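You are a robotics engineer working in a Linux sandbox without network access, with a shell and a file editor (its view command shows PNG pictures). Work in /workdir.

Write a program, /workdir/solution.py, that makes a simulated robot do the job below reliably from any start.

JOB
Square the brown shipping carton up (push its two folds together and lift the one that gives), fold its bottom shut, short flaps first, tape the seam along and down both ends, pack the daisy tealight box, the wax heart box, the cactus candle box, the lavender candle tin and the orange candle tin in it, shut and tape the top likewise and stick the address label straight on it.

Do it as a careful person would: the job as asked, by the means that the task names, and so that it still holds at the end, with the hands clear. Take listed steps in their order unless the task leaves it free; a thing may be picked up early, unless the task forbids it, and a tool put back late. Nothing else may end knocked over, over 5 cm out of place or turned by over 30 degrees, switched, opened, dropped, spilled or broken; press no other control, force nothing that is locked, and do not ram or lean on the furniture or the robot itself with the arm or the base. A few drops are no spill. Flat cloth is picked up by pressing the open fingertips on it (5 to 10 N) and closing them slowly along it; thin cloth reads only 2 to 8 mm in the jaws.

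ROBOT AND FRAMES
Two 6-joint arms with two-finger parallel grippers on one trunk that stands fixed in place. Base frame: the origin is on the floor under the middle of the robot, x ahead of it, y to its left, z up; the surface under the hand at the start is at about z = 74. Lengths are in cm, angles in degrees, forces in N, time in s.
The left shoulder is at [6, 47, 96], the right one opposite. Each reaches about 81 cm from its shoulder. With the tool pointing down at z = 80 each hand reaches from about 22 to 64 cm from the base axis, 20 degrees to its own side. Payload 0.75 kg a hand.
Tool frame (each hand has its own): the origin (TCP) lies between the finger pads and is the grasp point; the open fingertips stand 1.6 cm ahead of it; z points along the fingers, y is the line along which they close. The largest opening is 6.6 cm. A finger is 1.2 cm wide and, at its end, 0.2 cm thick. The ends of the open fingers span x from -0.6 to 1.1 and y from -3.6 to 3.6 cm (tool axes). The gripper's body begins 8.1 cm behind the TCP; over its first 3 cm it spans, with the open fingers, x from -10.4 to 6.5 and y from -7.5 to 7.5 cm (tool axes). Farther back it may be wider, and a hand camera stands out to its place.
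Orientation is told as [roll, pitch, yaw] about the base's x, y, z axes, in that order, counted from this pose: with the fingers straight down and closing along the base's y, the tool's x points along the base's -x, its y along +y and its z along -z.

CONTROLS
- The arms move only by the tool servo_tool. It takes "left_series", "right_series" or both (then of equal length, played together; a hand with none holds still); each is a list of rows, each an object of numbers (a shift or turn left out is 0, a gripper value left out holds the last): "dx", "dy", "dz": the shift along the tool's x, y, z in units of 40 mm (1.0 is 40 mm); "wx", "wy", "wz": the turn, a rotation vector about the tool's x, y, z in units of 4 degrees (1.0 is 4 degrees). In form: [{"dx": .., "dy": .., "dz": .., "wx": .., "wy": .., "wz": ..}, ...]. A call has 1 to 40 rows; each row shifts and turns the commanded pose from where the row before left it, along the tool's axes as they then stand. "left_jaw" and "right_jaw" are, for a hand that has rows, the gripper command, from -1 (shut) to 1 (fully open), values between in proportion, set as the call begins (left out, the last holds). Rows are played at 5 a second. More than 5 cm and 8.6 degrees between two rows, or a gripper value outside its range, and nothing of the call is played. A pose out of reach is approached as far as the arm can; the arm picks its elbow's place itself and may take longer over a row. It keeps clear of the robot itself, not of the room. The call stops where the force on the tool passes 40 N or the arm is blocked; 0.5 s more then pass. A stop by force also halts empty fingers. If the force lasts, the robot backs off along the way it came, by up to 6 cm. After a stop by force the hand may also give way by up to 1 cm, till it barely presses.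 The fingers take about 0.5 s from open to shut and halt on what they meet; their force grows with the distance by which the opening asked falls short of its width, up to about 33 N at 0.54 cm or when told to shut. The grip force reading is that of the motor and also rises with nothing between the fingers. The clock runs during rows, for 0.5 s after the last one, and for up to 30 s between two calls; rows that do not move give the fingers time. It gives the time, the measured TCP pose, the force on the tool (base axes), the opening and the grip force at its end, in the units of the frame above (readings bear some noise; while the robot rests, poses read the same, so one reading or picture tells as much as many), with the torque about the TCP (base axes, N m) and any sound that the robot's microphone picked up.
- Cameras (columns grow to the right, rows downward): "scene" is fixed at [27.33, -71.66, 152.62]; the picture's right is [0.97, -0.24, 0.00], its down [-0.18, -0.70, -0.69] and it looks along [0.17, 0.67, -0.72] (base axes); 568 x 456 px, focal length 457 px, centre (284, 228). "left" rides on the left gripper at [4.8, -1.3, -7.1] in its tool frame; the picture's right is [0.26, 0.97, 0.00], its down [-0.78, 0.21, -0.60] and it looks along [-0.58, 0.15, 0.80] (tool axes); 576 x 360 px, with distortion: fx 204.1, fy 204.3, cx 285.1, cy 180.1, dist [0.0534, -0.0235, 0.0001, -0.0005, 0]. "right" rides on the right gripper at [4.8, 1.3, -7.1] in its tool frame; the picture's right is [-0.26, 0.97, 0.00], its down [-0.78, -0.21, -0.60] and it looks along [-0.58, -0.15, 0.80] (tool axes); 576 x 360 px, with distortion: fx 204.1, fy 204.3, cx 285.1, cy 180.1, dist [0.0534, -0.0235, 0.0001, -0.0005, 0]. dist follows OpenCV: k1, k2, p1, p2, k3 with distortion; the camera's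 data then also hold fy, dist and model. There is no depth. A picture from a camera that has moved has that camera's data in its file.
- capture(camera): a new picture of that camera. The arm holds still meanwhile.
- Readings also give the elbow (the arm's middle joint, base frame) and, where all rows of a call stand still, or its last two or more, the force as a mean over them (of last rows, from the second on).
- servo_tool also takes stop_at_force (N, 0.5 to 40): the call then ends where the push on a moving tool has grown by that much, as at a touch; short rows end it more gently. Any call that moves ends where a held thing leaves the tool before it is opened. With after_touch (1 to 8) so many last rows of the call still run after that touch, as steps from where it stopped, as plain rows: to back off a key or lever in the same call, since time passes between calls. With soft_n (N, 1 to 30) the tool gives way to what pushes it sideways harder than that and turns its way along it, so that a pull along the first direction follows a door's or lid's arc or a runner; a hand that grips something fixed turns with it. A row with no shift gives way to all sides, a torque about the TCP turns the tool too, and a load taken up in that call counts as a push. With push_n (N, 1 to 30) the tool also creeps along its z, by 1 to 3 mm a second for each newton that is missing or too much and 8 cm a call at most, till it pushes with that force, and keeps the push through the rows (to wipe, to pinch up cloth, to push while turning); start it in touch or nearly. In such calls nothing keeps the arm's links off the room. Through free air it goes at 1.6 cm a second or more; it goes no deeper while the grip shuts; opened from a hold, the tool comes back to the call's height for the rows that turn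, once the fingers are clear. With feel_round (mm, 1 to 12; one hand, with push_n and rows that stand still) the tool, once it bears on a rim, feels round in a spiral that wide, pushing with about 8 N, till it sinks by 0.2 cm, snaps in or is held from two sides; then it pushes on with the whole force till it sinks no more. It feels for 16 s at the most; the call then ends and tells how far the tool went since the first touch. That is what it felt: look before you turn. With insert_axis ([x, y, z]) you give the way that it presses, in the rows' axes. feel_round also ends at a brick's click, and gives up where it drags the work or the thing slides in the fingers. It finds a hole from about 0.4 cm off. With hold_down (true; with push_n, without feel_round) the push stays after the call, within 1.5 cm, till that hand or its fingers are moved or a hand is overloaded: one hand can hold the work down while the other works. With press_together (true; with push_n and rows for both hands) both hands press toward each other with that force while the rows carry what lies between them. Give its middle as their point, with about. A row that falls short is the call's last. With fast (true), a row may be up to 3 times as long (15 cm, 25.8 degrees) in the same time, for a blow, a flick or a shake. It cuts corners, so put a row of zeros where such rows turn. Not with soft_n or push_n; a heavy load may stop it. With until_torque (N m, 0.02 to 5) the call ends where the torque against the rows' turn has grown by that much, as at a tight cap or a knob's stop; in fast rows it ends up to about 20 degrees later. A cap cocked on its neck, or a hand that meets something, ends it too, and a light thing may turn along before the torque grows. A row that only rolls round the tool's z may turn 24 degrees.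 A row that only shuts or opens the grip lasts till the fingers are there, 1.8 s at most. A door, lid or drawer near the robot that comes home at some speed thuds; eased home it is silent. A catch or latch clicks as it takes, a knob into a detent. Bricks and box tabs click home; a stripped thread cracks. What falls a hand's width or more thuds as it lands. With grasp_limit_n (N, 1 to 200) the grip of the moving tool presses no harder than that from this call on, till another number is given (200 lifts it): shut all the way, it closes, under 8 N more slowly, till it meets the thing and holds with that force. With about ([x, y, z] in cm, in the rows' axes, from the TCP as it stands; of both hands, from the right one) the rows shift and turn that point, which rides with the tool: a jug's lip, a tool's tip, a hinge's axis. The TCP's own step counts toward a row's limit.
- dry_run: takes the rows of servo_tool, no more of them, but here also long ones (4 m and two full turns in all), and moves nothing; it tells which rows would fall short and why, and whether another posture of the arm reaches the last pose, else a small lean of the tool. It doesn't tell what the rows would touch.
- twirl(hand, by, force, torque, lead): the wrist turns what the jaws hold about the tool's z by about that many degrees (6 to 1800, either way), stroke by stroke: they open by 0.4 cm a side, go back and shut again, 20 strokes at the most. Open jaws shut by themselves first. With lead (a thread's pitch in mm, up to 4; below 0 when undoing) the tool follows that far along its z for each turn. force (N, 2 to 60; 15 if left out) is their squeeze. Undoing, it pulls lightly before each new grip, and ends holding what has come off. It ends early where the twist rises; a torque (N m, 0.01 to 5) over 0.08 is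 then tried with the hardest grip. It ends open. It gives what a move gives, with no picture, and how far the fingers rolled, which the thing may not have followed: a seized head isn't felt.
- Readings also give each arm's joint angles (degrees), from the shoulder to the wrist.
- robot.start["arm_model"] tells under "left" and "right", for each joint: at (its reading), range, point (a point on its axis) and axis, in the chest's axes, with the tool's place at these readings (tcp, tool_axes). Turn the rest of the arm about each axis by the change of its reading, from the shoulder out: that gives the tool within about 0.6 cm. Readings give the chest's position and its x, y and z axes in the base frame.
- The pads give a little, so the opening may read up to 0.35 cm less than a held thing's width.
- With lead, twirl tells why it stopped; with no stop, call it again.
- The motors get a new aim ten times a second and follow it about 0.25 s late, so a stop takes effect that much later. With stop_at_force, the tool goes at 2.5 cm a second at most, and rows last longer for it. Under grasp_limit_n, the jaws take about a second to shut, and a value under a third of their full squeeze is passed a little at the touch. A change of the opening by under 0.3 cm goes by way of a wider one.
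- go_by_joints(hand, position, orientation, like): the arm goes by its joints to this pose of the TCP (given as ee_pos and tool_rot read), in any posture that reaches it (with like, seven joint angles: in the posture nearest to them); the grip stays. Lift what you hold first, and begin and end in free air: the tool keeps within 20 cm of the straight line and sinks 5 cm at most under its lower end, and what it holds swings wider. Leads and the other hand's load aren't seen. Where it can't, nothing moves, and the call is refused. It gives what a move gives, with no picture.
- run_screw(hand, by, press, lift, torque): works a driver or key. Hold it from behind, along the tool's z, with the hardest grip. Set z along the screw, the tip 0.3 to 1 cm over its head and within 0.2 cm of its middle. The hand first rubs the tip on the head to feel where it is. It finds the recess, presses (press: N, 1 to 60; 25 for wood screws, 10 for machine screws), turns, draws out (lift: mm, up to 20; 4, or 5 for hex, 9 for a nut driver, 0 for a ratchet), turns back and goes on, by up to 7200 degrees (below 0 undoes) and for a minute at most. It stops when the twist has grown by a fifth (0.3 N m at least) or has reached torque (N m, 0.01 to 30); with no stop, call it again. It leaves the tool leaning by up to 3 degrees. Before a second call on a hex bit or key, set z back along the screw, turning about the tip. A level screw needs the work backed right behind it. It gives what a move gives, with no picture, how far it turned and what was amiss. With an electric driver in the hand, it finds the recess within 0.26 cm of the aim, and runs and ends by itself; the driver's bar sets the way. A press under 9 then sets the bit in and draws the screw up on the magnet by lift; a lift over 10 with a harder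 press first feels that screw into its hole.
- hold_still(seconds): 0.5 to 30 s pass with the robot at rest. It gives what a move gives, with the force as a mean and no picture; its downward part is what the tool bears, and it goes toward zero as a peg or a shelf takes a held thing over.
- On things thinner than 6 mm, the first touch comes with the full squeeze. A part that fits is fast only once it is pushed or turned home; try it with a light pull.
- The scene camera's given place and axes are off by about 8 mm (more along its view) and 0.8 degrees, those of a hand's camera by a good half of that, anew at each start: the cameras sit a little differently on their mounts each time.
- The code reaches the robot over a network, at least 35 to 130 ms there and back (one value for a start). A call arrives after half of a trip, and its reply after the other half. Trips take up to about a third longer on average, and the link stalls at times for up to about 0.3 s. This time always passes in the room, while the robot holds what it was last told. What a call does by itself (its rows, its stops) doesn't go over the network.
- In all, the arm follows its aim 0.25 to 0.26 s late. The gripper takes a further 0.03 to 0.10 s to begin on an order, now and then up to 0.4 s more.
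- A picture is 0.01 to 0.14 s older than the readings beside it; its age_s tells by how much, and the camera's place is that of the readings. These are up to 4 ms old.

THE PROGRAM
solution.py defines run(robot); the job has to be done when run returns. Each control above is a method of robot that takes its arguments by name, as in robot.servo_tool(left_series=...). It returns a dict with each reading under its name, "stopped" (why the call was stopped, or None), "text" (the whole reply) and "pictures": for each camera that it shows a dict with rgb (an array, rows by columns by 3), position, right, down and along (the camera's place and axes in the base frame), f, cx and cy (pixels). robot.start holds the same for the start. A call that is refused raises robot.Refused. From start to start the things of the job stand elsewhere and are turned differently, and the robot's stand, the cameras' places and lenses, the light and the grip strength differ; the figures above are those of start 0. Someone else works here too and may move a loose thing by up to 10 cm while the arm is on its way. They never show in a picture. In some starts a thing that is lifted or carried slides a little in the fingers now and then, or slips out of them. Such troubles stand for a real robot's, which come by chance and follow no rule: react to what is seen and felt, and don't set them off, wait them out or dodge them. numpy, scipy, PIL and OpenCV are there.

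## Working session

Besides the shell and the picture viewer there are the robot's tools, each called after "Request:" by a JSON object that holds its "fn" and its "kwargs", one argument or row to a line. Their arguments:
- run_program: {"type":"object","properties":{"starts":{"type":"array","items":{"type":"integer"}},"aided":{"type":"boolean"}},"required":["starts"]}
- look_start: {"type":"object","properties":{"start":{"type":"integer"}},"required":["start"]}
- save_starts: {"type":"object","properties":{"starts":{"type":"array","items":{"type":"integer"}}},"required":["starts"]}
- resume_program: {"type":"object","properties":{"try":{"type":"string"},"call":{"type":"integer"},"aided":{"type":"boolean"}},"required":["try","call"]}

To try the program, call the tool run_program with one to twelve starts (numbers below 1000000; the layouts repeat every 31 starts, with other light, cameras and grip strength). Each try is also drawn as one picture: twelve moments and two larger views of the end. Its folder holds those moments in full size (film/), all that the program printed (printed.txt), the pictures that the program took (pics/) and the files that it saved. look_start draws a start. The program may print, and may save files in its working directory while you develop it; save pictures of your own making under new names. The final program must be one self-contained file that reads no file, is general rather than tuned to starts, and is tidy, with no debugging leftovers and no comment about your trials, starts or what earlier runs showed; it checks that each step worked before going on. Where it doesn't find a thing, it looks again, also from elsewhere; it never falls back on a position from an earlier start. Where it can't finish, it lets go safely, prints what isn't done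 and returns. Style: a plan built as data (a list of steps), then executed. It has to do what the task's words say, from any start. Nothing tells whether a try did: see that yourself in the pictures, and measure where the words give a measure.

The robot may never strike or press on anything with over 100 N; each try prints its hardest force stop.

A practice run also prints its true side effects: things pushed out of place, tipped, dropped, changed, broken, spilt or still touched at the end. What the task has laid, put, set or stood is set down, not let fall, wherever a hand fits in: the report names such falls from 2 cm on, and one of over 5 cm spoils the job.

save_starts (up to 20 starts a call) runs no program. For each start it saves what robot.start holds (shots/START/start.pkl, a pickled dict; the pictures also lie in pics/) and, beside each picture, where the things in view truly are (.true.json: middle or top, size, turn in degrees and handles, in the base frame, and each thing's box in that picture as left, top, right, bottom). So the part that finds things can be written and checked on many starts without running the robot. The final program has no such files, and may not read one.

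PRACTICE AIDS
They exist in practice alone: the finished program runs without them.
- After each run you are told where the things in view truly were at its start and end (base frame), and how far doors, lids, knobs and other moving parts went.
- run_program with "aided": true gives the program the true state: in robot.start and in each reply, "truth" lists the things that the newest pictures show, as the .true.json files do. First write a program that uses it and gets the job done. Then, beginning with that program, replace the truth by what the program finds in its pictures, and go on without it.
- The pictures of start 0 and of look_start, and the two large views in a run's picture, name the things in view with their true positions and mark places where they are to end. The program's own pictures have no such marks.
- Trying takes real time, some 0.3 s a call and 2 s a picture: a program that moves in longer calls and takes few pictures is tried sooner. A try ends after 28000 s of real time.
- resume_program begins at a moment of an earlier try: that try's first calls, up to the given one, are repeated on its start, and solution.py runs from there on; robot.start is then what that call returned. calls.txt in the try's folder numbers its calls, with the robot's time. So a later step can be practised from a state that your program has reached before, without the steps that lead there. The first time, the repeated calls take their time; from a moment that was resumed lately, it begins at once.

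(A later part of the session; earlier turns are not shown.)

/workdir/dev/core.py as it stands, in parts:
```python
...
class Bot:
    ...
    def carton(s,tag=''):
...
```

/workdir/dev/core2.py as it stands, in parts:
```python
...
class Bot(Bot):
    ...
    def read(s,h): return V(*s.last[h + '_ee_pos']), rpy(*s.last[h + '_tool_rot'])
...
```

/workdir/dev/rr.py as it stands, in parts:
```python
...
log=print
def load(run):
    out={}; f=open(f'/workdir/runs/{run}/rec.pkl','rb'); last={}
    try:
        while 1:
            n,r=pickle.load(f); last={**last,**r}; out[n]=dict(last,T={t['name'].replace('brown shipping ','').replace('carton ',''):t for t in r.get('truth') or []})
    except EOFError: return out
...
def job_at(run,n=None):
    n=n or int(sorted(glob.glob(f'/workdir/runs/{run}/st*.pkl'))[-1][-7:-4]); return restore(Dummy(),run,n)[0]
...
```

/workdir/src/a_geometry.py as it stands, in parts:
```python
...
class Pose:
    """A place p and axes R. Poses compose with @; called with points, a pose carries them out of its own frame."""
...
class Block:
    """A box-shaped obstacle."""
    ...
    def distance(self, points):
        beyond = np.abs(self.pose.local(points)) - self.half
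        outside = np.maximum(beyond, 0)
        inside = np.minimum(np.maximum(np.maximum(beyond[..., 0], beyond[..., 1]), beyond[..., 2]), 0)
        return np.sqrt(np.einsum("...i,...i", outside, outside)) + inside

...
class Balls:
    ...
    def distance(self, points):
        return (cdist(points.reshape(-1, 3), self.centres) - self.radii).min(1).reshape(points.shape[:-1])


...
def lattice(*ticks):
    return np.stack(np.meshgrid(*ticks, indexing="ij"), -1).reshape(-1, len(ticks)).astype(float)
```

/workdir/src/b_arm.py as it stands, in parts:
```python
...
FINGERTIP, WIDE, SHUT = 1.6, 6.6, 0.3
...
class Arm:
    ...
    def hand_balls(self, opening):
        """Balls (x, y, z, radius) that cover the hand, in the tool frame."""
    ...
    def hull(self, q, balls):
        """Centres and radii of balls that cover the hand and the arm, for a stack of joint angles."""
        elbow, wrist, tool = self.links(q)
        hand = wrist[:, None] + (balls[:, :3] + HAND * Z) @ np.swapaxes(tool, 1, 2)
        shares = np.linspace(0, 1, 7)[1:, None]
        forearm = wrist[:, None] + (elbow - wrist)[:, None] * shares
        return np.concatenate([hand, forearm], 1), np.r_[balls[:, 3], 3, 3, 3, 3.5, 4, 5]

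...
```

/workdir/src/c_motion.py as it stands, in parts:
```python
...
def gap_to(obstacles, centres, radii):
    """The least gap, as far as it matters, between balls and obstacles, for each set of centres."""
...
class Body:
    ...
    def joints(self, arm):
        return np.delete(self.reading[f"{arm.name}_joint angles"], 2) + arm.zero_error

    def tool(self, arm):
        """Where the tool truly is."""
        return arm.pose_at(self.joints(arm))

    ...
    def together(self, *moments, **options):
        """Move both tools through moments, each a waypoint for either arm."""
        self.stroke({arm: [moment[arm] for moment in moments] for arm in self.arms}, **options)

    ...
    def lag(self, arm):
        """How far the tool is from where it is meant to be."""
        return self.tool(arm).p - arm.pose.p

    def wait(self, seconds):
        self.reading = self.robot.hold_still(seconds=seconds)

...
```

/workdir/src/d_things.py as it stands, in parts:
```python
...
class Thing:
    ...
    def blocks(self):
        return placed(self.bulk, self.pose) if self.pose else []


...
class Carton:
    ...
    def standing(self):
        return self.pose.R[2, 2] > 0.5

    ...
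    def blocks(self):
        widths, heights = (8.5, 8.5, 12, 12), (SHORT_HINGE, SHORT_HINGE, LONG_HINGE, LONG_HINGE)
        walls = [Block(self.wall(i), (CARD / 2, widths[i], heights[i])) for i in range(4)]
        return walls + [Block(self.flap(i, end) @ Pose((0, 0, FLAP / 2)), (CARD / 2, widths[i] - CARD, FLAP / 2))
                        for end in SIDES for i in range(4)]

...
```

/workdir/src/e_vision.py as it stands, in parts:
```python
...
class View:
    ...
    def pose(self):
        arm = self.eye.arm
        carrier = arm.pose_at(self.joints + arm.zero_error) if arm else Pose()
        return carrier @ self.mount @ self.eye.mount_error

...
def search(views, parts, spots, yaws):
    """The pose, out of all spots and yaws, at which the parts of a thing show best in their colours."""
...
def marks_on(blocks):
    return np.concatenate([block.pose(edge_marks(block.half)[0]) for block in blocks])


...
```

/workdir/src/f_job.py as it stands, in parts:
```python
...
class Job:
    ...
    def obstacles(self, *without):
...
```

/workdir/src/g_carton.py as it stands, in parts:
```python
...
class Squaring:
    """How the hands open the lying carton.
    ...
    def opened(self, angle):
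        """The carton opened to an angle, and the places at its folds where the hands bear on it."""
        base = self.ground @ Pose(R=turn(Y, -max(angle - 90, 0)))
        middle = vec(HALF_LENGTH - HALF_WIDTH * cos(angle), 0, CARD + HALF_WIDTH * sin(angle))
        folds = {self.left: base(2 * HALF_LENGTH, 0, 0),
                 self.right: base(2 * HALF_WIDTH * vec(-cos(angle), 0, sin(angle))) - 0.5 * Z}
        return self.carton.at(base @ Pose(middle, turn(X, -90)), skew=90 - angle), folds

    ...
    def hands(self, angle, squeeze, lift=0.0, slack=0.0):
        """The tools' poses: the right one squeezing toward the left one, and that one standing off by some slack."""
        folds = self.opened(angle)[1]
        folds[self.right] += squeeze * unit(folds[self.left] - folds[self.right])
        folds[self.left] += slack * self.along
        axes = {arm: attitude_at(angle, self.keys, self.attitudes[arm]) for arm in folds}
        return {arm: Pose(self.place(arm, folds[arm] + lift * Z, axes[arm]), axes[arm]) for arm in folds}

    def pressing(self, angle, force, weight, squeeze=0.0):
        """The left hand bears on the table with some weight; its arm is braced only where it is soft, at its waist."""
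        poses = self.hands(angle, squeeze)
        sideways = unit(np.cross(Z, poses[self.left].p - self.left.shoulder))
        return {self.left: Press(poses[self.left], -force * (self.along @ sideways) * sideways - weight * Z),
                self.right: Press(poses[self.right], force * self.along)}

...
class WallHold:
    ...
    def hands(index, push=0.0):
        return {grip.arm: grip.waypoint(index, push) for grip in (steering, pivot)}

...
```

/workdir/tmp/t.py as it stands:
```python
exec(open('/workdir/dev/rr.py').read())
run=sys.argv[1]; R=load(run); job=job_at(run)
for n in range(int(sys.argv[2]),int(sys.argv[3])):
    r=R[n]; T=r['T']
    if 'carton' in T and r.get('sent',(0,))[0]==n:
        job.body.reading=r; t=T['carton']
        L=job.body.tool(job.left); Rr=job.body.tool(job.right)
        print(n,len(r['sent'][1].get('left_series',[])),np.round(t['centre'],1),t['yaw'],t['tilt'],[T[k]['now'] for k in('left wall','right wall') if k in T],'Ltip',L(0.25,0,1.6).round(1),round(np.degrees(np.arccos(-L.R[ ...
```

View /workdir/tmp/a.png

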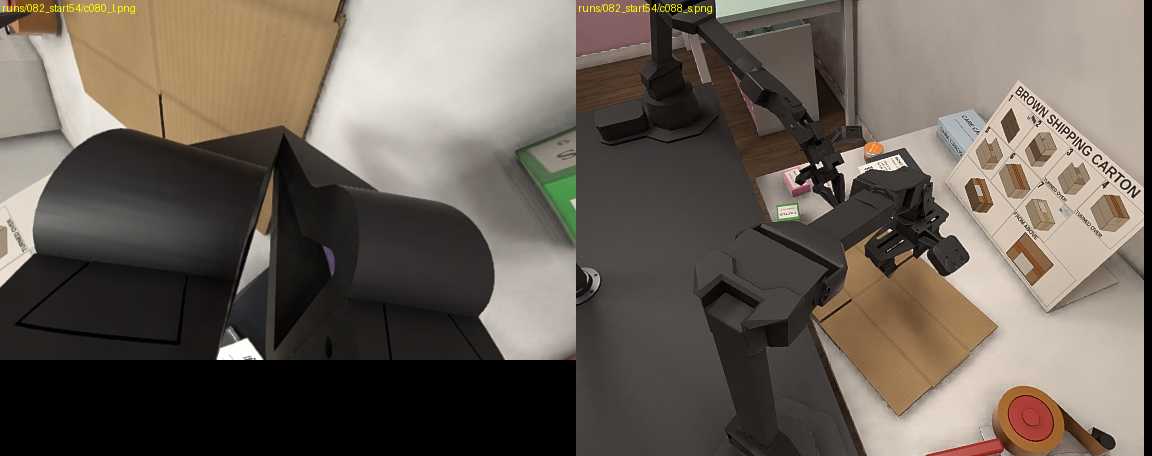

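```bash
cd /workdir && grep -A2 "^   ease" runs/082*/log.txt | grep -v carton | cut -c1-90 | grep -v '^--'; cat > tmp/t2.py <<'E'
exec(open('/workdir/dev/rr.py').read())
import re
for run,n0,n in (('082_start54',76,82),):
    R=load(run); job=job_at(run,n0); job.body.reading=R[n]; a=job.left; q=job.body.joints(a)
    c,r=a.hull(q[None],a.hand_balls(SHUT))
    for t in job.standing():
        d=np.min([b.distance(c[0])-r for b in t.blocks()],0); print(t.name,d.min().round(1),d.argmin(),c[0][d.argmin()].round(1))
    print(q)
E
python3 tmp/t2.py; cat src/i_goods.py
```

```text
runs/082_start54/log.txt:   ease -0.12
runs/082_start54/log.txt-   popped 6 [ 0.6 -0.6  1.2] [-0.2  1.1  0.2]
runs/082_start54/log.txt:   ease -0.35
runs/082_start54/log.txt-   popped 6 [ 0.5 -0.6  1.1] [-0.3  1.1  0.2]
runs/082_start54/log.txt:   ease -0.22
runs/082_start54/log.txt-   popped 6 [ 0.  -0.  -0.1] [ 0.8 -1.5  0.7]
runs/082_start55/log.txt:   ease 0.56
runs/082_start55/log.txt-   popped 6 [-0.4 -1.1  1. ] [-0.   1.6  0.5]
runs/082_start55/log.txt:   ease 0.56
runs/082_start55/log.txt-   popped 6 [0.2 0.1 0.3] [0.3 0.5 0.9]
runs/082_start56/log.txt:   ease 0.56
runs/082_start56/log.txt-   popped 6 [-0.9 -0.9  1. ] [ 0.5 -1.   0.7]
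runs/082_start56/log.txt:   ease 0.69
runs/082_start56/log.txt-   popped 6 [ 0.   0.1 -0.1] [0.4 0.4 0.7]
runs/082_start57/log.txt:   ease 1.2
runs/082_start57/log.txt-   popped 6 [-0.1  0.1  0. ] [ 0.5 -0.   0.7]
runs/082_start58/log.txt:   ease 0.95
runs/082_start58/log.txt-   popped 6 [-0.  -0.1  0. ] [0.4 0.3 1. ]
runs/082_start59/log.txt:   ease 0.65
runs/082_start59/log.txt-   popped 6 [-0.4 -0.1 -0.1] [ 0.2 -0.   0.8]
runs/082_start60/log.txt:   ease 0.97
runs/082_start60/log.txt-   popped 6 [-0.   0.1 -0. ] [0.2 0.6 1. ]
runs/082_start61/log.txt:   ease 0.51
runs/082_start61/log.txt-   popped 6 [-0.1  0.  -0.1] [0.3 0.3 0.9]
tape gun 45.7 1 [31.2 -3.3 76. ]
label feeder 4.2 23 [38.8  7.8 85. ]
daisy tealight box 4.4 14 [30.2  8.1 80.3]
wax heart box 6.3 14 [30.2  8.1 80.3]
cactus candle box 0.6 19 [26.4  7.  80.3]
lavender candle tin 5.4 23 [38.8  7.8 85. ]
orange candle tin 15.2 23 [38.8  7.8 85. ]
[60.44 39.64 99.41 59.98  8.74 18.63]
# ---------------------------------------------------------------------------------------------------------------------
# Packing and labelling
# ---------------------------------------------------------------------------------------------------------------------

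ANY_LEAN = (0, 10, -10, 20, -20, 30, 40)


@dataclass
class Berth:
    """A good's place in the carton, and how the hand gets there between the walls."""
    landing: tuple  # x and y at which it comes down past the goods that are in already
    resting: tuple  # x and y at which it is set down
    home: tuple     # x and y to which it is then pushed
    heading: float  # toward which the fingers lean, from the carton's x
    leans: tuple    # of the fingers: the first for setting it down, any of them for picking it up


def hover_over(job, arm, thing, hover, opening):
    """Bring a hand to a pose near a thing, and measure the thing afresh from there."""
    job.body.travel(arm, hover, job.obstacles(), opening)
    views, expected = job.look(arm, scene=False), marks_on(thing.blocks())
    if not job.is_gone(thing, views):
        thing.pose = find_thing(job.screened(views, thing), thing, around(thing.pose.p, 3.6)) or thing.pose
        if cdist(marks_on(thing.blocks()), expected).min(1).max() < 1.6:
            return
    raise Trouble(f"the {thing.name} has been moved")


def release(job, arm, *way_out, opening=WIDE, speed=8):
    job.body.set_jaws(arm, opening, 0.6)
    del job.held[arm]
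    arm.load = arm.load[:0]
    job.body.move(arm, *way_out, speed=speed)
    job.body.anchor(arm)


def leaning(headings, lean):
    """Attitudes with level jaws and the fingers leaning toward the headings."""
    return turn(Z, headings) @ turn(Y, -lean) @ POINTING_DOWN


def grasp_place(good, middles, attitudes):
    return middles + good.height / 2 * Z - attitudes @ vec(0.45, 0, 0.6)


def grasp_headings(good, yaw):
    return yaw + np.arange(0, 360, max(good.yaws.stop, 15))


def grasp_ease(job, arm, good, middles, attitudes):
    """How easily a hand comes down on a good, for stacks of places of the good and attitudes of the hand."""
    places, obstacles = grasp_place(good, middles, attitudes), job.obstacles(good, TABLE_TOP)
    ease, q = job.body.ease(arm, places, attitudes, obstacles, WIDE)
    for height in (4.5, 9):
        fit = ease > 0
        ease[fit] = np.minimum(ease[fit], job.body.ease(arm, places[fit] + height * Z, attitudes[fit], obstacles, WIDE)[0])
    return np.minimum(ease, AMPLE) - np.abs(q[:, 5]) / 600


def best_grasp(job, arm, good, leans):
    """The ease, lean and attitude of the best grasp on a good where it stands."""
    options = [(lean, axes) for lean in leans for axes in leaning(grasp_headings(good, good.pose.yaw), lean)]
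    leans, attitudes = map(np.array, zip(*options))
    ease = grasp_ease(job, arm, good, good.pose.p, attitudes)
    best = (ease - np.abs(leans) / 80).argmax()
    return ease[best], leans[best], attitudes[best]


def pick_up(job, arm, good, leans):
    """Take a good off the table; returns the lean at which it is held."""
    body = job.body
    e, lean, axes = best_grasp(job, arm, good, leans)
    log('   grasp', arm.name, good.name[:6], good.pose.p[:2].round(), round(e, 1), lean)
    hover_over(job, arm, good, Pose(grasp_place(good, good.pose.p, axes) + 9 * Z, axes), WIDE)
    axes = min(leaning(grasp_headings(good, good.pose.yaw), lean), key=lambda option: angle_between(option, arm.pose.R))
    pose = Pose(grasp_place(good, good.pose.p, axes), axes)
    body.settle(arm, pose.shifted((good.height / 2 + 2) * Z), speed=8)
    job.confirm(good, arm)
    body.move(arm, pose, speed=2.5)
    dbg(job, ('good', good, arm, 'down', lean), False)
    if body.lag(arm)[2] > 0.8:
        raise Trouble(f"a finger has come down on the {good.name}")
    body.set_jaws(arm, 0, 0.6)
    if body.width(arm) < 3.5:
        body.set_jaws(arm, WIDE)
        raise Trouble(f"the hand has missed the {good.name}")
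    job.held[arm], job.homes[good], arm.opening = good, [pose.shifted(7 * Z), pose], body.width(arm)
    corners = pose.local(marks_on(good.blocks())[::5])
    arm.load = np.c_[corners, np.full(len(corners), 0.3)]
    body.move(arm, pose.shifted(7 * Z), speed=8)
    body.anchor(arm)
    return lean


def shift_good(job, arm, good, merit):
    """Move a good to the best of the free spots on the table; merit rates stacks of middles and yaws like an ease."""
    body = job.body
    job.rest(body.other(arm))
    lean = best_grasp(job, arm, good, ANY_LEAN)[1]
    spots = lattice(np.arange(job.edge + 5, 62, 1.5), np.arange(job.left_edge - 5, -8, -1.5), (good.pose.p[2],))
    spots = spots[gap_to(job.obstacles(good, TABLE_TOP), spots[:, None], 0) > 3]
    middles, yaws = np.repeat(spots, 24, 0), np.tile(np.arange(0, 360, 15), len(spots))
    outline = marks_on(good.bulk)[::3] @ np.swapaxes(turn(Z, yaws), 1, 2)
    room = gap_to(job.obstacles(good, TABLE_TOP), middles[:, None] + outline, 0.5)
    ease = np.minimum(room, grasp_ease(job, arm, good, middles, leaning(yaws, lean)))
    middles, yaws, ease = (values[ease >= min(ease.max(), 0.2)] for values in (middles, yaws, ease))
    worth = merit(middles, yaws)
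    best = (np.minimum(ease, worth) + 0.1 * (ease + worth)).argmax()
    log('   spot', middles[best], yaws[best], ease[best].round(1), worth[best].round(1))
    axes = leaning(yaws[best], pick_up(job, arm, good, (lean,)))
    pose = Pose(grasp_place(good, middles[best], axes), axes)
    body.travel(arm, pose.shifted(6 * Z), job.obstacles(good))
    body.move(arm, pose.shifted(1.5 * Z), pose, speed=4)
    good.pose = level(*middles[best], yaws[best])
    release(job, arm, pose.shifted(9 * Z))


def hand_over(job, good, leans):
    """With the left hand, move a good to where the right hand can take it."""
    def taking(middles, yaws):
        return np.max([grasp_ease(job, job.right, good, middles, leaning(yaws + swing, max(leans)))
                       for swing in range(0, 360, max(good.yaws.stop, 45))], 0)

    job.rest(job.left)
    shift_good(job, job.left, good, taking)
    job.rest(job.left)


def make_room(job):
    """Move aside the goods that stand where the left hand will push the flat carton, or where the carton will stand."""
    zones = [Block(place_for(job, *place), (END + 2, HALF_WIDTH + 2.5, 9)) for place in (WORKING_PLACE, PACKING_PLACE)]
    zones.append(Block(place_for(job, *PACKING_PLACE), (END + 7, HALF_WIDTH + 9, 9)))
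    if job.carton.flat:
        zones += room_for_squaring(squaring_place(job))
    for good in sorted(job.goods, key=lambda good: -good.pose.p[1]):
        def aside(middles, yaws):
            outline = middles[:, None] + marks_on(good.bulk)[::3] @ np.swapaxes(turn(Z, yaws), 1, 2)
            room = np.minimum(gap_to(zones, outline, 0), gap_to(job.obstacles(good, TABLE_TOP), outline, 1.5))
            return np.minimum(room, AMPLE) - np.abs(job.left_edge - 10 - middles[:, 1]) / 20

        if gap_to(zones, marks_on(good.blocks()), 0) < 0:
            job.rest(job.left, job.right)
            ease, arm = max(((best_grasp(job, arm, good, ANY_LEAN)[0], arm) for arm in job.body.arms),
                            key=lambda option: min(option[0], 0.5))
            if ease > 0:
                shift_good(job, arm, good, aside)


def lower_in(job, good, berth, lean):
    """Lower the good in the right hand, which holds it at a lean, into the carton until it bears on something."""
    body, right, pose = job.body, job.right, job.carton.pose
    axes = leaning(pose.yaw + berth.heading, berth.leans[0])
    middle = TABLE + FLOOR + good.height

    def over(spot, height):
        height += 2.5 * sin(abs(lean - berth.leans[0]))
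        return Pose(grasp_place(good, vec(*pose(*spot, 0)[:2], middle + height), axes), axes)

    entry = (0, 0.7 * berth.landing[1])
    body.travel(right, over(entry, 13), job.obstacles(good))
    job.confirm_carton()
    body.move(right, over(entry, 6.5), speed=8)
    body.settle(right, over(berth.landing, 4.8), 0.25)
    for spot, height in ((berth.landing, 3), (berth.resting, 2.8), (berth.resting, 1.3), (berth.resting, 0)):
        body.move(right, over(spot, height), speed=3)
        if body.lag(right)[2] > 0.8:
            break
    dbg(job, ('good', good, right, f'in {height}', 0))
    good.pose = level(*pose(*spot, 0)[:2], middle, pose.yaw + berth.heading)
    release(job, right, over(spot, height + 2.5), over(entry, 6.5), over(entry, 15),
            opening=min(body.width(right) + 1, WIDE))


def push_home(job, good, berth):
    """If a good in the carton is off its place, push it there with the shut fingers; tells whether it was pushed.

    The fingers rise on the way, which takes weight off the good, so that it does not drag the carton along.
    """
    body, right, pose = job.body, job.right, job.carton.pose
    outline = marks_on(good.blocks()) - good.pose.p
    room = vec(HALF_LENGTH, HALF_WIDTH) - (outline @ pose.R).max(0)[:2] - 0.3
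    way = (pose(*np.clip(berth.home, -room, room), 0) - good.pose.p) * (1, 1, 0)
    if np.linalg.norm(way) < 1.6:
        return False
    back = -unit(way)
    rear = vec(*good.pose.p[:2], TABLE + FLOOR) + (outline @ back).max() * back
    points = [rear + 1.2 * back + height * Z for height in (17, 10, 4, 0.5)] + [rear + way + 1.8 * Z]
    options = ATTITUDES[(ATTITUDES[:, 2, 2] < -0.7) & (ATTITUDES[..., 2] @ back < 0.1)]
    cost = angle_between(options, leaning(pose.yaw + berth.heading, berth.leans[0])) / 100
    obstacles = job.obstacles(TABLE_TOP, job.carton, good) + job.carton.blocks()[:8]
    attitudes, ease = choose_attitudes(right, [Stage(touching(point, back, options), options, obstacles, cost)
                                               for point in points], SHUT)
    log('   push', good.name[:6], pose.local(good.pose.p)[:2], (way @ pose.R)[:2], round(ease, 1))
    if ease < -0.5:
        return False
    high, *descent, above, behind, home = (touch(point, back, axes).pose for point, axes in zip(points, attitudes))
    body.travel(right, high, job.obstacles(), SHUT)
    body.move(right, *descent, speed=8)
    body.settle(right, above, 0.3, speed=8)
    body.move(right, behind, home, above)
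    body.move(right, *descent, high, speed=8)
    body.anchor(right)
    good.pose = good.pose.shifted(way)
    return True


def pack(job, index, berth):
    good = job.goods[index]
    if not job.carton.surrounds(good.pose.p):
        job.rest(job.left)
        if best_grasp(job, job.right, good, berth.leans)[0] < 0.5:
            hand_over(job, good, berth.leans)
        lower_in(job, good, berth, pick_up(job, job.right, good, berth.leans))
    for attempt in range(3):
        if not push_home(job, good, berth) and attempt:
            break
        job.find(good, job.survey_carton())
        log('   packed at', job.carton.pose.local(good.pose.p))
        dbg(job, ('good', good, job.right, 'truly', 0), False)
        if not job.carton.surrounds(good.pose.p):
            raise Trouble(f"the {good.name} is not in the carton")
    good.pose = None
    job.wanted.remove(good)


PINCH = Pose((0.25, 0, FINGERTIP), np.c_[Z, X, Y])  # the label's axes at the fingertips, in the tool frame
PINCH_TO_MIDDLE, LABEL_DROOP = 3.9, 12
LABEL_END = vec(-5, 4.1, TOP)  # where the label's far end goes on the carton


def take_label(job):
    """Pinch the label's free end with the left hand and draw it off the feeder, unless an earlier try has done so."""
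    body, left, feeder, label = job.body, job.left, job.feeder, job.label
    job.rest(job.right)
    job.face(left, feeder.pose.p, 12)
    views = job.look(left)
    if left in job.held and not find_thing(views, feeder, around(feeder.pose.p, 6)):
        return
    job.find(feeder, views)
    left.load = left.load[:0]
    swings, pitches = lattice((0, 6, -6, 12, -12, 18, -18), (35, 27, 20)).T
    options = feeder.pose.R @ turn(Z, swings) @ turn(Y, pitches) @ PINCH.R.T
    ease = np.min([left.comfort(*left.solve(feeder.pose(spot), options)) for spot in ((-5, 0, 1), (-10, 0, 10))], 0)
    axes = options[(np.minimum(ease, 1) - np.abs(swings) / 30 + pitches / 40).argmax()]

    def pinch(x, z):
        return fingertip_at(feeder.pose(x - PINCH_TO_MIDDLE, 0, z), axes)

    body.travel(left, pinch(-3.6, 0.6), job.obstacles(), 3)
    body.settle(left, pinch(-2.8, 0.2))
    job.confirm(feeder, left)
    body.move(left, pinch(0, -0.1), speed=3)
    body.set_jaws(left, 0, 0.8)
    body.move(left, pinch(-1.1, 1), pinch(-3.1, 4), pinch(-5.1, 9), speed=3)
    body.anchor(left)
    left.load = np.array([(0, 0, 5, 4), (0, 0, 9, 4)])
    dbg(job, 'label up')
    job.held[left], job.homes[label], job.wanted = label, [pinch(-5.1, 9), pinch(0, 0.5)], []


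def label_in_hand(job):
    """Picture the label over the carton; returns the change of the tool's pose that makes up for how it is pinched."""
    pinch = job.body.tool(job.left) @ PINCH
    askew = level(0, 0, 0, job.feeder.pose.yaw - (job.homes[job.label][-1] @ PINCH).yaw)

    def model(x):
        pose = pinch @ nudged(askew, x) @ Pose(R=turn(Y, LABEL_DROOP + x[3])) @ Pose(PINCH_TO_MIDDLE * X)
        return [(placed(blocks, pose), paint) for blocks, paint in job.label.parts]

    views = []
    for swerve in (0, 40, 40, 40):
        job.face(job.right, pinch(PINCH_TO_MIDDLE, 0, 0), 14, swerve)
        views += job.look(job.right, scene=not views)
        x, doubt, matched = refine(views, model, (0.7, 0.7, 10, 8), (3, 2, 1.2, 0.7, 0.5))
        log('   label in hand', x, doubt, round(matched, 2))
        if swerve and matched > 0.35 and doubt[2] < 1.5:
            job.carton = find_carton(views, job.carton) or job.carton
            return PINCH @ (PINCH @ nudged(askew, x)).inverse()
    raise Trouble("the label is not to be seen in the hand")


def dab(job, x, height=0.0, force=0.0):
    """The waypoint at which the right hand's fingertips press on the label, some way from its far end."""
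    pose = job.carton.pose
    axes = min((pose.R @ axes_along(0.7 * X - Z, side * Y) for side in SIDES),
               key=lambda option: abs(job.right.solve(pose(LABEL_END), option)[0][5]))
    return touch(pose(LABEL_END + (x, 0, height)), Z, axes, force)


def lay_label(job):
    """Lay the label along the carton beside the seam, far end first; the right hand holds it while the left lets go."""
    body, left, right, laying = job.body, job.left, job.right, axes_along(-X - 0.85 * Z, Z)
    body.travel(left, job.carton.pose @ fingertip_at(vec(2, 0, TOP + 11), laying), job.obstacles())
    amends, pose = label_in_hand(job), job.carton.pose

    def holding(angle, height=0.0):
        return pose @ fingertip_at(LABEL_END + 9.5 * vec(cos(angle), 0, sin(angle)) + height * Z, laying) @ amends

    body.settle(left, holding(55, 3.2))
    body.travel(right, dab(job, -7, 4).pose, job.obstacles(), 4.5)
    job.confirm_carton()
    dbg(job, 'label over', False)
    body.move(left, *map(holding, (55, 40, 25, 12, 4)), speed=3)
    body.move(right, dab(job, 1.7, 2), dab(job, 1.7), dab(job, 1.7, force=8))
    dbg(job, 'label laid')
    release(job, left, *(left.pose.shifted(pose.R @ way) for way in (vec(4, 0, 1.5), vec(12, 0, 6))), opening=1, speed=2)
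    body.move(right, dab(job, 1.7, 2))
    body.anchor(right)


def press_label(job):
    """Press the label on all along, and see that it lies straight and wholly on the carton's top."""
    body, right = job.body, job.right
    body.travel(right, dab(job, 4.4, 2).pose, job.obstacles(), 4.5)
    for x in (4.4, 7.1, 9.8):
        body.move(right, dab(job, x, 1.5), dab(job, x), dab(job, x, force=8))
        body.move(right, dab(job, x, 2))
    body.anchor(right)
    views, pose = job.survey_carton(), job.carton.pose
    seen = find_thing(views, replace(job.label, yaws=pose.yaw + np.arange(-18, 19, 6)), around(pose(0, 0, TOP), 6))
    log('   label', seen and (pose.local(seen.p), round(wrap(seen.yaw - pose.yaw, 180), 1)))
    dbg(job, ('good', job.label, job.right, 'truly', 0), False)
    if not (seen and abs(wrap(seen.yaw - pose.yaw, 180)) < 5 and job.carton.surrounds(seen(core_of(job.label.bulk))).all()):
        raise Trouble("the label does not lie straight on the top")
```

```bash
cd /workdir && cat > tmp/t2.py <<'E'
exec(open('/workdir/dev/rr.py').read())
import re
for f in sorted(glob.glob('/workdir/runs/082*/log.txt')):
    run=f.split('/')[-2]; t=open(f).read(); s=int(re.search(r'mark (\d+).*next 4:',t)[1]); job=job_at(run,s); R=load(run)
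    n=s+1
    while not (R[n].get('sent',(0,))[0]==n and 'left_series' in R[n]['sent'][1] and 'right_series' in R[n]['sent'][1]): n+=1
    job.body.reading=R[n]; a=job.left; q=job.body.joints(a); P=job.body.tool(a)
    pts=P(np.r_[lattice((-3.6,3.6),(-7.5,0,7.5),(-10.8,-7.8)),lattice((-11.8,),(-2.8,2.8),(-14,-9.8))])
    d={t.name[:6]:np.min([b.distance(pts) for b in t.blocks()]).round(1) for t in job.standing()}
    k=min(d,key=d.get)
    print(run,n,q.round(),'tip',P(.25,0,1.6).round(1),k,d[k],'lowest',pts[:,2].min().round(1), 'fold',job.carton.pose(20.5,0,0).round(1))
E
python3 tmp/t2.py
```

```text
082_start54 82 [60. 40. 99. 60.  9. 19.] tip [31.2 -3.5 75.2] cactus 0.1 lowest 78.1 fold [30.6 -4.3 74.6]
082_start55 81 [36. 45. 89. 55. 35. -7.] tip [44.9  6.3 75.1] lavend 0.4 lowest 78.1 fold [44.4  5.4 74.6]
082_start56 56 [45. 47. 84. 51. 32.  6.] tip [39.9 -1.  75. ] lavend 0.3 lowest 78.1 fold [39.7 -2.  74.6]
082_start57 69 [40. 51. 78. 49. 39. -0.] tip [43.5  2.  74.2] wax he 0.7 lowest 77.3 fold [43.3  0.8 74.6]
082_start58 83 [41. 43. 96. 62. 28. -7.] tip [40.3  5.2 74.1] label  0.1 lowest 77.2 fold [40.3  4.2 74.6]
082_start59 81 [40. 57. 66. 49. 42.  4.] tip [45.8 -0.7 74.1] label  -0.1 lowest 76.6 fold [45.9 -1.6 74.6]
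082_start60 54 [50. 46. 88. 48. 18. 25.] tip [40.  -1.3 74.1] wax he 0.7 lowest 77.3 fold [40.2 -2.5 74.6]
082_start61 70 [38. 61. 56. 40. 47. 14.] tip [49.2 -0.  74. ] lavend -0.5 lowest 77.2 fold [49.2 -1.2 74.6]
```

```bash
cd /workdir && grep -v "^   find\|^   carton" runs/082_start54/log.txt | tail -22 | cut -c1-170; python3 tmp/t.py 082_start54 180 215
```

```text
   squaring place 0.4 [0. 0.] 0
   state lW 2 B:0,?,0,0 T:0,?,0,0
== mark 131 t=283.9 cpu=23 next 4: square the carton up
   ease -0.35
   popped 6 [ 0.5 -0.6  1.1] [-0.3  1.1  0.2]
#143 over d=[2.  0.6 0. ] dyaw=1 tilt 0 lW 2 B:0,?,0,0 T:0,?,0,0 lag [ 0.1 -0.2  0.5] [0.1 0.1 0.5]
#151 !!TROUBLE the carton has not stayed open square_up  d=[0.  0.2 0. ] dyaw=-0 tilt 0 lW 2 B:0,?,0,0 T:0,?,0,?
   squaring place 3.7 [0. 0.] 0
   spot [61.   21.25 76.  ] 180 1.0 1.2
   grasp left cactus [24.  8.] 1.4 -10
#175 down cactus l -10 in tool [ 0.3 -0.   1.5] in carton [28.3 -1.4  2.1] yaw 64 tilt 0 w 6.61 lag [-0.1  0.1 -0. ]  d=[0.  0.2 0. ] dyaw=-0
   state d=[0.  0.2 0. ] dyaw=-0 tilt 0 B:0,?,0,0 T:0,?,0,?
== mark 181 t=400.9 cpu=34 next 3: lay the flat carton within reach
   squaring place 3.1 [0. 0.] 0
   state lW 2 B:0,?,0,0 T:0,?,0,0
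== mark 186 t=408.4 cpu=34 next 4: square the carton up
   ease -0.22
   popped 6 [ 0.  -0.  -0.1] [ 0.8 -1.5  0.7]
   popped 8 [ 0.1 -0.  -0.1] [ 0.7 -1.5  0.8]
#200 !!TROUBLE a move ended early: stopped in row 6 (left hand) square_up/<genexpr>/buckle/together/stroke/play  d=[0.1 0.2 0. ] dyaw=-0 tilt 0 lW 2 B:0,?,-0,0 T:0,?,0,0
FAILED square the carton up
wall 547 cpu 39
180 3 [ 31.1 -10.4  74.2] -73.0 0 [] Ltip [60.8 21.4 75.7] 9 Rtip [ 10.9 -17.  108.8] [ 3. -2.  4.] None
181 7 [ 31.1 -10.4  74.2] -73.0 0 [] Ltip [61.1 21.2 85.6] 11 Rtip [ 10.9 -17.  108.8] [-1.  1. -6.] None
182 18 [ 31.1 -10.4  74.2] -73.0 0 [2.0] Ltip [30.1 -7.4 98.4] 24 Rtip [ 10.9 -17.  108.8] [  8. -18.   5.] None
183 0 [ 31.1 -10.4  74.2] -73.0 0 [2.0, 2.0] Ltip [30.1 -7.4 98.4] 24 Rtip [ 28.9 -25.8  98.3] [  6. -15.   3.] None
192 9 [ 31.1 -10.4  74.2] -73.0 0 [2.0] Ltip [27.3  2.2 74.1] 36 Rtip [ 39.9 -39.8  74.1] [-9. 17. 24.] None
193 26 [30.5 -9.3 74.2] -72.0 0 [13.3] Ltip [27.3  2.1 74.1] 36 Rtip [ 39.4 -37.4  77.4] [-7. 17. 24.] None
194 18 [30.4 -8.9 77.2] -71.0 14 [2.0] Ltip [27.4  2.2 74.1] 36 Rtip [ 39.5 -36.2  84.2] [-8. 21. 25.] None
195 18 [30.6 -9.5 74.2] -72.0 0 [2.0] Ltip [27.4  2.1 74.1] 36 Rtip [ 39.9 -39.7  74. ] [-10.  21.  27.] None
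196 26 [30.6 -9.3 74.2] -72.0 0 [13.6] Ltip [27.4  2.2 74. ] 36 Rtip [ 39.4 -37.3  77.4] [-7. 20. 28.] None
197 18 [30.6 -8.9 77.1] -72.0 14 [2.4] Ltip [27.4  2.2 74.1] 36 Rtip [ 39.4 -36.2  84.3] [-7. 19. 29.] None
198 18 [30.7 -9.5 74.2] -73.0 0 [2.0] Ltip [27.6  2.1 74.1] 36 Rtip [ 39.9 -39.7  74.1] [-9. 15. 26.] None
199 26 [30.7 -9.4 74.2] -73.0 0 [2.0] Ltip [27.6  2.1 74.1] 36 Rtip [ 39.6 -37.9  74. ] [-4.  5.  9.] stopped in row 6 (left hand): the force on the tool passed its limit at 44 N (the readings are from after the stop); the commanded pose is now the measured one
201 7 [30.6 -9.4 74.2] -73.0 0 [2.0] Ltip [27.2  3.9 74.9] 37 Rtip [ 40.3 -39.8  74.2] [ 4. -8. -6.] None
202 0 [30.6 -9.4 74.2] -73.0 0 [2.0] Ltip [27.2  3.9 74.8] 37 Rtip [ 39.9 -42.7  77.8] [ 4. -8. -6.] None
203 5 [30.6 -9.4 74.2] -73.0 0 [2.0] Ltip [30.2  3.8 78.5] 37 Rtip [ 39.9 -42.8  77.8] [-1. -1. -4.] None
204 15 [30.6 -9.4 74.2] -73.0 0 [2.0] Ltip [ 27.   -4.6 102.4] 18 Rtip [ 40.  -42.8  77.8] [-7. 15. -7.] None
205 2 [30.6 -9.4 74.2] -73.0 0 [2.0] Ltip [ 27.1  -4.6 102.5] 18 Rtip [ 39.9 -42.8  77.8] [-0.  2.  0.] None
206 0 [30.6 -9.4 74.2] -73.0 0 [2.0] Ltip [ 27.   -4.7 102.4] 18 Rtip [ 27.3 -20.1 103.4] [0. 2. 0.] None
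```

```bash
cd /workdir && cat dev/b; cat > dev/x90.py <<'E'
def _b(self, body, weight):
    first = self.first
    def show(tag):
        T=body.robot.T; log('   ',tag,T['carton']['tilt'],[T[k]['now'] for k in('left wall','right wall') if T[k]['n']==body.robot.n],*(body.lag(a).round(2) for a in body.arms),np.round(body.reading['left_force']),np.round(body.reading['right_force']))
    body.together(self.hands(first, -2, 0.3), self.pressing(first, 0, weight, -2), speed=3.5); show('down')
    body.together(self.pressing(first, 13, weight), speed=2); show('push')
    body.together(self.pressing(first+10, 13, weight), speed=2); show('12')
    body.wait(2); show('dwell')
    for angle,force in ((14,12),(16,11),(18,10),(20,9),(22,9),(24,9),(28,9),(32,9),(36,9)):
        body.together(self.pressing(angle, force, weight), speed=2); show(angle)
    raise KeyboardInterrupt
Squaring.buckle=_b
RESUME='082_start54',186
E
dev/b x90.py
```

```text
#!/bin/bash
# dev/b [python statements...]  -> solution.py with harness
cd /workdir; cat src/*.py dev/harness.py > solution.py; for f in "$@"; do if [ -f "dev/$f" ]; then cat dev/$f; else echo "$f"; fi >> solution.py; done
python3 -m pyflakes solution.py 2>/dev/null | grep -v "imported but\|redefinition"; python3 -B -c "import solution"
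```

Request:
{"fn": "resume_program", "kwargs": {
  "try": "082_start54",
  "call": 186,
  "aided": true
}}

```text
start 54: the program ran to its end; ended at 439 s after 18 calls; force stops 0; side effects: parcel is still touched; parcel back is still touched; parcel left bottom is still touched; parcel right is still touched; parcel left is still touched; picture: runs/083_start54/film.png
truly, at the start (base frame, cm): brown shipping carton middle [33.6, -16.0, 74.2], turned -75.0 degrees; daisy tealight box middle [36.7, 13.6, 75.2], turned 92.0 degrees; brown shipping carton inside top [29.3, -17.1, 82.8], turned -75.0 degrees; wax heart box middle [29.1, 18.8, 75.3], turned -86.0 degrees; cactus candle box middle [30.8, 4.1, 76.0], turned 165.0 degrees; lavender candle tin middle [39.9, 4.4, 75.9], turned 172.0 degrees; orange candle tin middle [51.8, 20.1, 75.9], turned 46.0 degrees; address label middle [49.1, 7.5, 81.5], turned -90.0 degrees; brown shipping carton left bottom flap middle [24.0, -14.9, 74.9], turned to 0.0 degrees (shut 90.0, open 0.0); brown shipping carton left wall middle [32.7, -12.6, 74.9], turned to 2.0 degrees (shut 90.0, open 0.0); brown shipping carton front bottom flap middle [24.6, -18.4, 74.2], turned to 0.0 degrees (shut 90.0, open 0.0); brown shipping carton left top flap middle [41.4, -10.2, 74.9], turned to 0.0 degrees (shut 90.0, open 0.0); brown shipping carton front top flap middle [42.7, -13.5, 74.2], turned to 0.0 degrees (shut 90.0, open 0.0); label feeder middle [51.7, 7.5, 77.7], turned -90.0 degrees; brown shipping carton back bottom flap middle [29.1, -34.8, 75.2], turned to 0.0 degrees (shut 90.0, open 0.0); brown shipping carton back wall middle [38.1, -32.3, 75.2], turned to 178.0 degrees (shut 90.0, open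 0.0)
truly, at the end (base frame, cm): brown shipping carton middle [30.4, -8.9, 77.2], turned -72.0 degrees; daisy tealight box middle [36.7, 13.6, 75.2], turned 92.0 degrees; wax heart box middle [29.1, 18.8, 75.3], turned -86.0 degrees; cactus candle box middle [60.6, 21.4, 76.0], turned -1.0 degrees; lavender candle tin middle [44.2, 18.7, 75.9], turned -98.0 degrees; orange candle tin middle [51.8, 20.1, 75.9], turned 46.0 degrees; address label middle [49.1, 7.5, 81.5], turned -90.0 degrees; brown shipping carton left wall middle [29.3, -5.5, 77.0], turned to 2.0 degrees (shut 90.0, open 0.0); brown shipping carton left top flap middle [37.8, -2.7, 77.0], turned to 0.0 degrees (shut 90.0, open 0.0); brown shipping carton back wall middle [35.5, -24.3, 82.3], turned to 178.0 degrees (shut 90.0, open 0.0); brown shipping carton right bottom flap middle [28.1, -30.6, 82.4], turned to -0.0 degrees (shut 90.0, open 0.0); brown shipping carton left bottom flap middle [20.8, -8.4, 76.8], turned to 1.6 degrees (shut 90.0, open 0.0); brown shipping carton front top flap middle [39.3, -6.0, 77.3], turned to 0.2 degrees (shut 90.0, open 0.0); brown shipping carton back bottom flap middle [26.6, -27.3, 82.2], turned to 0.0 degrees (shut 90.0, open 0.0); brown shipping carton back top flap middle [44.4, -21.4, 82.4], turned to 0.0 degrees (shut 90.0, open 0.0); brown shipping carton front bottom flap middle [21.5, -11.9, 77.0], turned to -1.3 degrees (shut 90.0, open 0.0)
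truly, parts that move: brown shipping carton left bottom flap turns from 90 (shut) to 0 (open) degrees: 0 at the start, 0 to 1.6 on the way, 1.6 at the end; brown shipping carton left wall turns from 90 (shut) to 0 (open) degrees: 2 at the start, 2 to 14.3 on the way, 2 at the end; brown shipping carton front bottom flap turns from 90 (shut) to 0 (open) degrees: 0 at the start, -1.3 to 0.1 on the way, -1.3 at the end; brown shipping carton left top flap turns from 90 (shut) to 0 (open) degrees: 0 at the start, 0 to 0 on the way, 0 at the end; brown shipping carton front top flap turns from 90 (shut) to 0 (open) degrees: 0 at the start, 0 to 0.2 on the way, 0.2 at the end; brown shipping carton back bottom flap turns from 90 (shut) to 0 (open) degrees: 0 at the start, 0 to 0 on the way, 0 at the end; brown shipping carton back wall turns from 90 (shut) to 0 (open) degrees: 178 at the start, 165.7 to 178 on the way, 178 at the end; brown shipping carton back top flap turns from 90 (shut) to 0 (open) degrees: 0 at the start, 0 to 0 on the way, 0 at the end
```

```bash
cd /workdir && cat $(ls -dt runs/*/ | head -1)log.txt
```

```text
   ease -0.22
   carton 0 [ 33.8 -18.6] 107 88 [0. 0. 0. 0.] 0.06 0.97
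    down 0 [2.0] [ 0.04  0.05 -0.05] [-0.22 -0.12 -0.1 ] [-10.  16.  23.] [-3. -0.  7.]
    push 0 [2.0] [-0.02  0.03 -0.11] [-0.1  -0.02 -0.1 ] [-6. 14. 20.] [ 10. -14.   4.]
    12 0 [13.0] [-0.   -0.03 -0.07] [-0.22  0.    0.23] [-7. 17. 22.] [  4. -16.  -5.]
    dwell 0 [13.3] [-0.   -0.03 -0.07] [-0.09  0.1   0.36] [-7. 17. 22.] [  5. -15.  -4.]
    14 0 [14.3] [-0.   -0.03 -0.07] [-0.06  0.03  0.31] [-7. 15. 21.] [  4. -14.  -5.]
    16 1 [13.6] [-0.03 -0.05 -0.06] [-0.01 -0.05  0.23] [-5. 15. 22.] [  3. -13.  -6.]
    18 3 [12.5] [-0.02 -0.05 -0.06] [ 0.11 -0.14  0.29] [-7. 16. 23.] [  2. -13.  -6.]
    20 4 [11.3] [ 0.02 -0.   -0.07] [ 0.26 -0.23  0.39] [-9. 18. 22.] [  3. -14.  -6.]
    22 5 [10.4] [ 0.02 -0.   -0.07] [ 0.39 -0.34  0.31] [-8. 18. 23.] [  4. -16.  -6.]
    24 7 [9.1] [ 0.02 -0.   -0.07] [ 0.34 -0.55  0.38] [-8. 20. 23.] [  4. -16.  -5.]
    28 9 [6.5] [ 0.02 -0.   -0.07] [ 0.53 -0.82  0.53] [-9. 20. 25.] [  4. -19.  -3.]
    32 12 [4.1] [ 0.02 -0.   -0.07] [ 0.62 -1.18  0.52] [-8. 21. 26.] [  4. -23.  -2.]
    36 14 [2.0] [ 0.02 -0.   -0.07] [ 0.77 -1.54  0.7 ] [-9. 21. 26.] [  7. -25.  -1.]
wall 24 cpu 2
```

```bash
cd /workdir && cat > tmp/t2.py <<'E'
exec(open('/workdir/dev/rr.py').read())
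import re
for f in sorted(glob.glob('/workdir/runs/07[89]*/log.txt')+glob.glob('/workdir/runs/08[012]*/log.txt')):
    run=f.split('/')[-2]; t=open(f).read(); s=int(re.search(r'mark (\d+).*next 4:',t)[1]); job=job_at(run,s); R=load(run)
    w=Squaring(job,job.carton,job.obstacles(job.carton))
    g=[gap_to([Block(Pose((0,0,81)),(20,70,2.3))],marks_on(w.opened(a)[0].blocks()),0).round(1) for a in (15,30,60,90,131)]
    n=s+1
    while not (R[n].get('sent',(0,))[0]==n and 'left_series' in R[n]['sent'][1] and 'right_series' in R[n]['sent'][1]): n+=1
    print(run[1:].replace('_start','/'),len(re.findall('popped',t)),job.edge,job.carton.pose.p[:2].round(),round(job.carton.pose.yaw),np.array(g),[(R[k]['T']['carton']['tilt'],R[k]['T'].get('left wall',{}).get('now')) for k in range(n+1,n+3)])
E
python3 tmp/t2.py
```

```text
78/34 1 29.25 [ 51. -14.] 93 [12. 12. 12. 12. 12.] [(0, 13.7), (0, 39.2)]
78/35 1 24.5 [ 41. -17.] 90 [7.6 7.6 8.  8.  7.6] [(5, 2.0), (0, 38.1)]
78/36 3 29.5 [ 48. -20.] 84 [12. 12. 12. 12. 12.] [(4, 2.0), (13, 2.0)]
78/37 1 24.25 [ 41. -22.] 94 [7.  6.6 6.3 6.1 6.8] [(1, 13.3), (0, 37.7)]
78/38 0 24.5 [ 47. -20.] 100 [12. 12. 12. 12. 12.] [(0, 2.0), (0, 2.0)]
78/39 1 25.5 [ 39. -19.] 90 [5.3 5.3 5.6 5.6 5.3] [(0, 13.0), (0, 37.9)]
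78/41 1 29.25 [ 49. -12.] 90 [12. 12. 12. 12. 12.] [(0, 13.4), (0, 39.8)]
78/43 1 24.5 [ 42. -18.] 82 [6.5 6.7 8.2 8.9 8.9] [(0, 12.2), (0, 37.7)]
79/36 1 29.25 [ 48. -20.] 84 [12. 12. 12. 12. 12.] [(0, 2.0), (4, 2.0)]
79/37 1 24.0 [ 41. -22.] 94 [7.  6.6 6.3 6.1 6.8] [(0, 2.0), (0, 13.6)]
79/38 1 24.5 [ 41. -18.] 99 [6.2 5.7 5.1 4.8 6.5] [(0, 2.0), (0, 13.6)]
79/41 1 29.25 [ 49. -12.] 90 [12. 12. 12. 12. 12.] [(0, 2.0), (0, 14.0)]
79/44 1 24.25 [ 40. -25.] 98 [4.9 4.3 3.7 3.4 4.9] [(0, 2.0), (0, 12.9)]
79/45 1 29.5 [ 50. -22.] 90 [12. 12. 12. 12. 12.] [(0, 2.0), (0, 14.3)]
79/46 1 24.5 [ 45. -17.] 90 [12. 12. 12. 12. 12.] [(0, 2.0), (0, 12.8)]
79/47 3 24.75 [ 42. -19.] 78 [4.6 4.9 6.9 8.  8. ] [(0, 2.0), (4, 2.0)]
80/38 1 24.5 [ 42. -18.] 100 [6.4 5.9 5.4 4.9 6.9] [(0, 2.0), (0, 13.3)]
80/41 1 29.25 [ 49. -12.] 90 [12. 12. 12. 12. 12.] [(0, 2.0), (0, 14.2)]
80/45 1 29.5 [ 50. -22.] 90 [12. 12. 12. 12. 12.] [(0, 2.0), (0, 14.3)]
80/46 1 24.5 [ 45. -17.] 90 [12. 12. 12. 12. 12.] [(0, 2.0), (5, 2.0)]
80/48 1 24.75 [ 43. -24.] 84 [ 8.1  8.2  9.4 12.  12. ] [(0, 2.0), (0, 13.5)]
80/49 1 24.75 [ 41. -21.] 99 [6.3 5.8 5.2 4.9 6.5] [(0, 2.0), (0, 13.4)]
80/50 1 29.25 [ 45. -17.] 89 [12. 12. 12. 12. 12.] [(0, 2.0), (0, 13.6)]
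80/51 1 25.25 [ 42. -25.] 101 [6.  5.5 4.9 4.4 6.5] [(0, 2.0), (0, 13.1)]
81/31 1 24.5 [ 47. -21.] 107 [ 8.8  8.6  8.2  7.6 12. ] [(0, 2.0), (0, 13.8)]
81/32 1 23.75 [ 46. -21.] 108 [ 7.9  7.8  7.3  6.6 10. ] [(0, 2.0), (0, 13.1)]
81/33 1 24.25 [ 41. -25.] 114 [3.4 2.4 1.  0.  4.8] [(0, 2.0), (0, 13.7)]
81/40 6 24.5 [ 44. -31.] 107 [6.7 6.5 5.8 5.2 8.4] [(0, 2.0), (5, 2.0)]
81/42 1 25.25 [ 43. -20.] 96 [9.  8.7 8.3 8.1 9. ] [(0, 2.0), (0, 14.0)]
81/51 1 25.25 [ 39. -25.] 89 [5.  5.1 5.6 5.8 5.5] [(0, 2.0), (0, 13.4)]
81/52 1 24.5 [ 46. -26.] 93 [12. 12. 12. 12. 12.] [(0, 2.0), (5, 2.0)]
81/53 1 24.5 [42. -9.] 89 [8.1 8.1 8.6 8.7 8.5] [(0, 2.0), (0, 12.3)]
82/54 4 20.0 [ 36. -24.] 105 [ 1.1 -0.4 -1.6 -2.2  0.7] [(0, 2.0), (0, 2.0)]
82/55 2 29.5 [ 44. -15.] 90 [12. 12. 12. 12. 12.] [(0, 2.0), (0, 2.0)]
82/56 2 24.75 [ 40. -22.] 90 [6.2 6.2 6.5 6.5 6.2] [(5, 2.1), (14, 2.1)]
82/57 1 30.0 [ 42. -20.] 86 [7.3 7.4 8.3 8.6 8.6] [(0, 12.8), (0, 38.0)]
82/58 1 24.75 [ 42. -16.] 95 [7.9 7.5 7.2 7.  7.8] [(0, 13.8), (0, 39.3)]
82/59 1 24.25 [ 45. -22.] 87 [12. 12. 12. 12. 12.] [(0, 13.5), (0, 38.7)]
82/60 1 29.75 [ 46. -22.] 107 [ 8.4  8.3  7.8  7.2 10.3] [(0, 14.9), (0, 40.0)]
82/61 1 29.0 [ 49. -22.] 90 [12. 12. 12. 12. 12.] [(0, 13.7), (0, 39.3)]
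```

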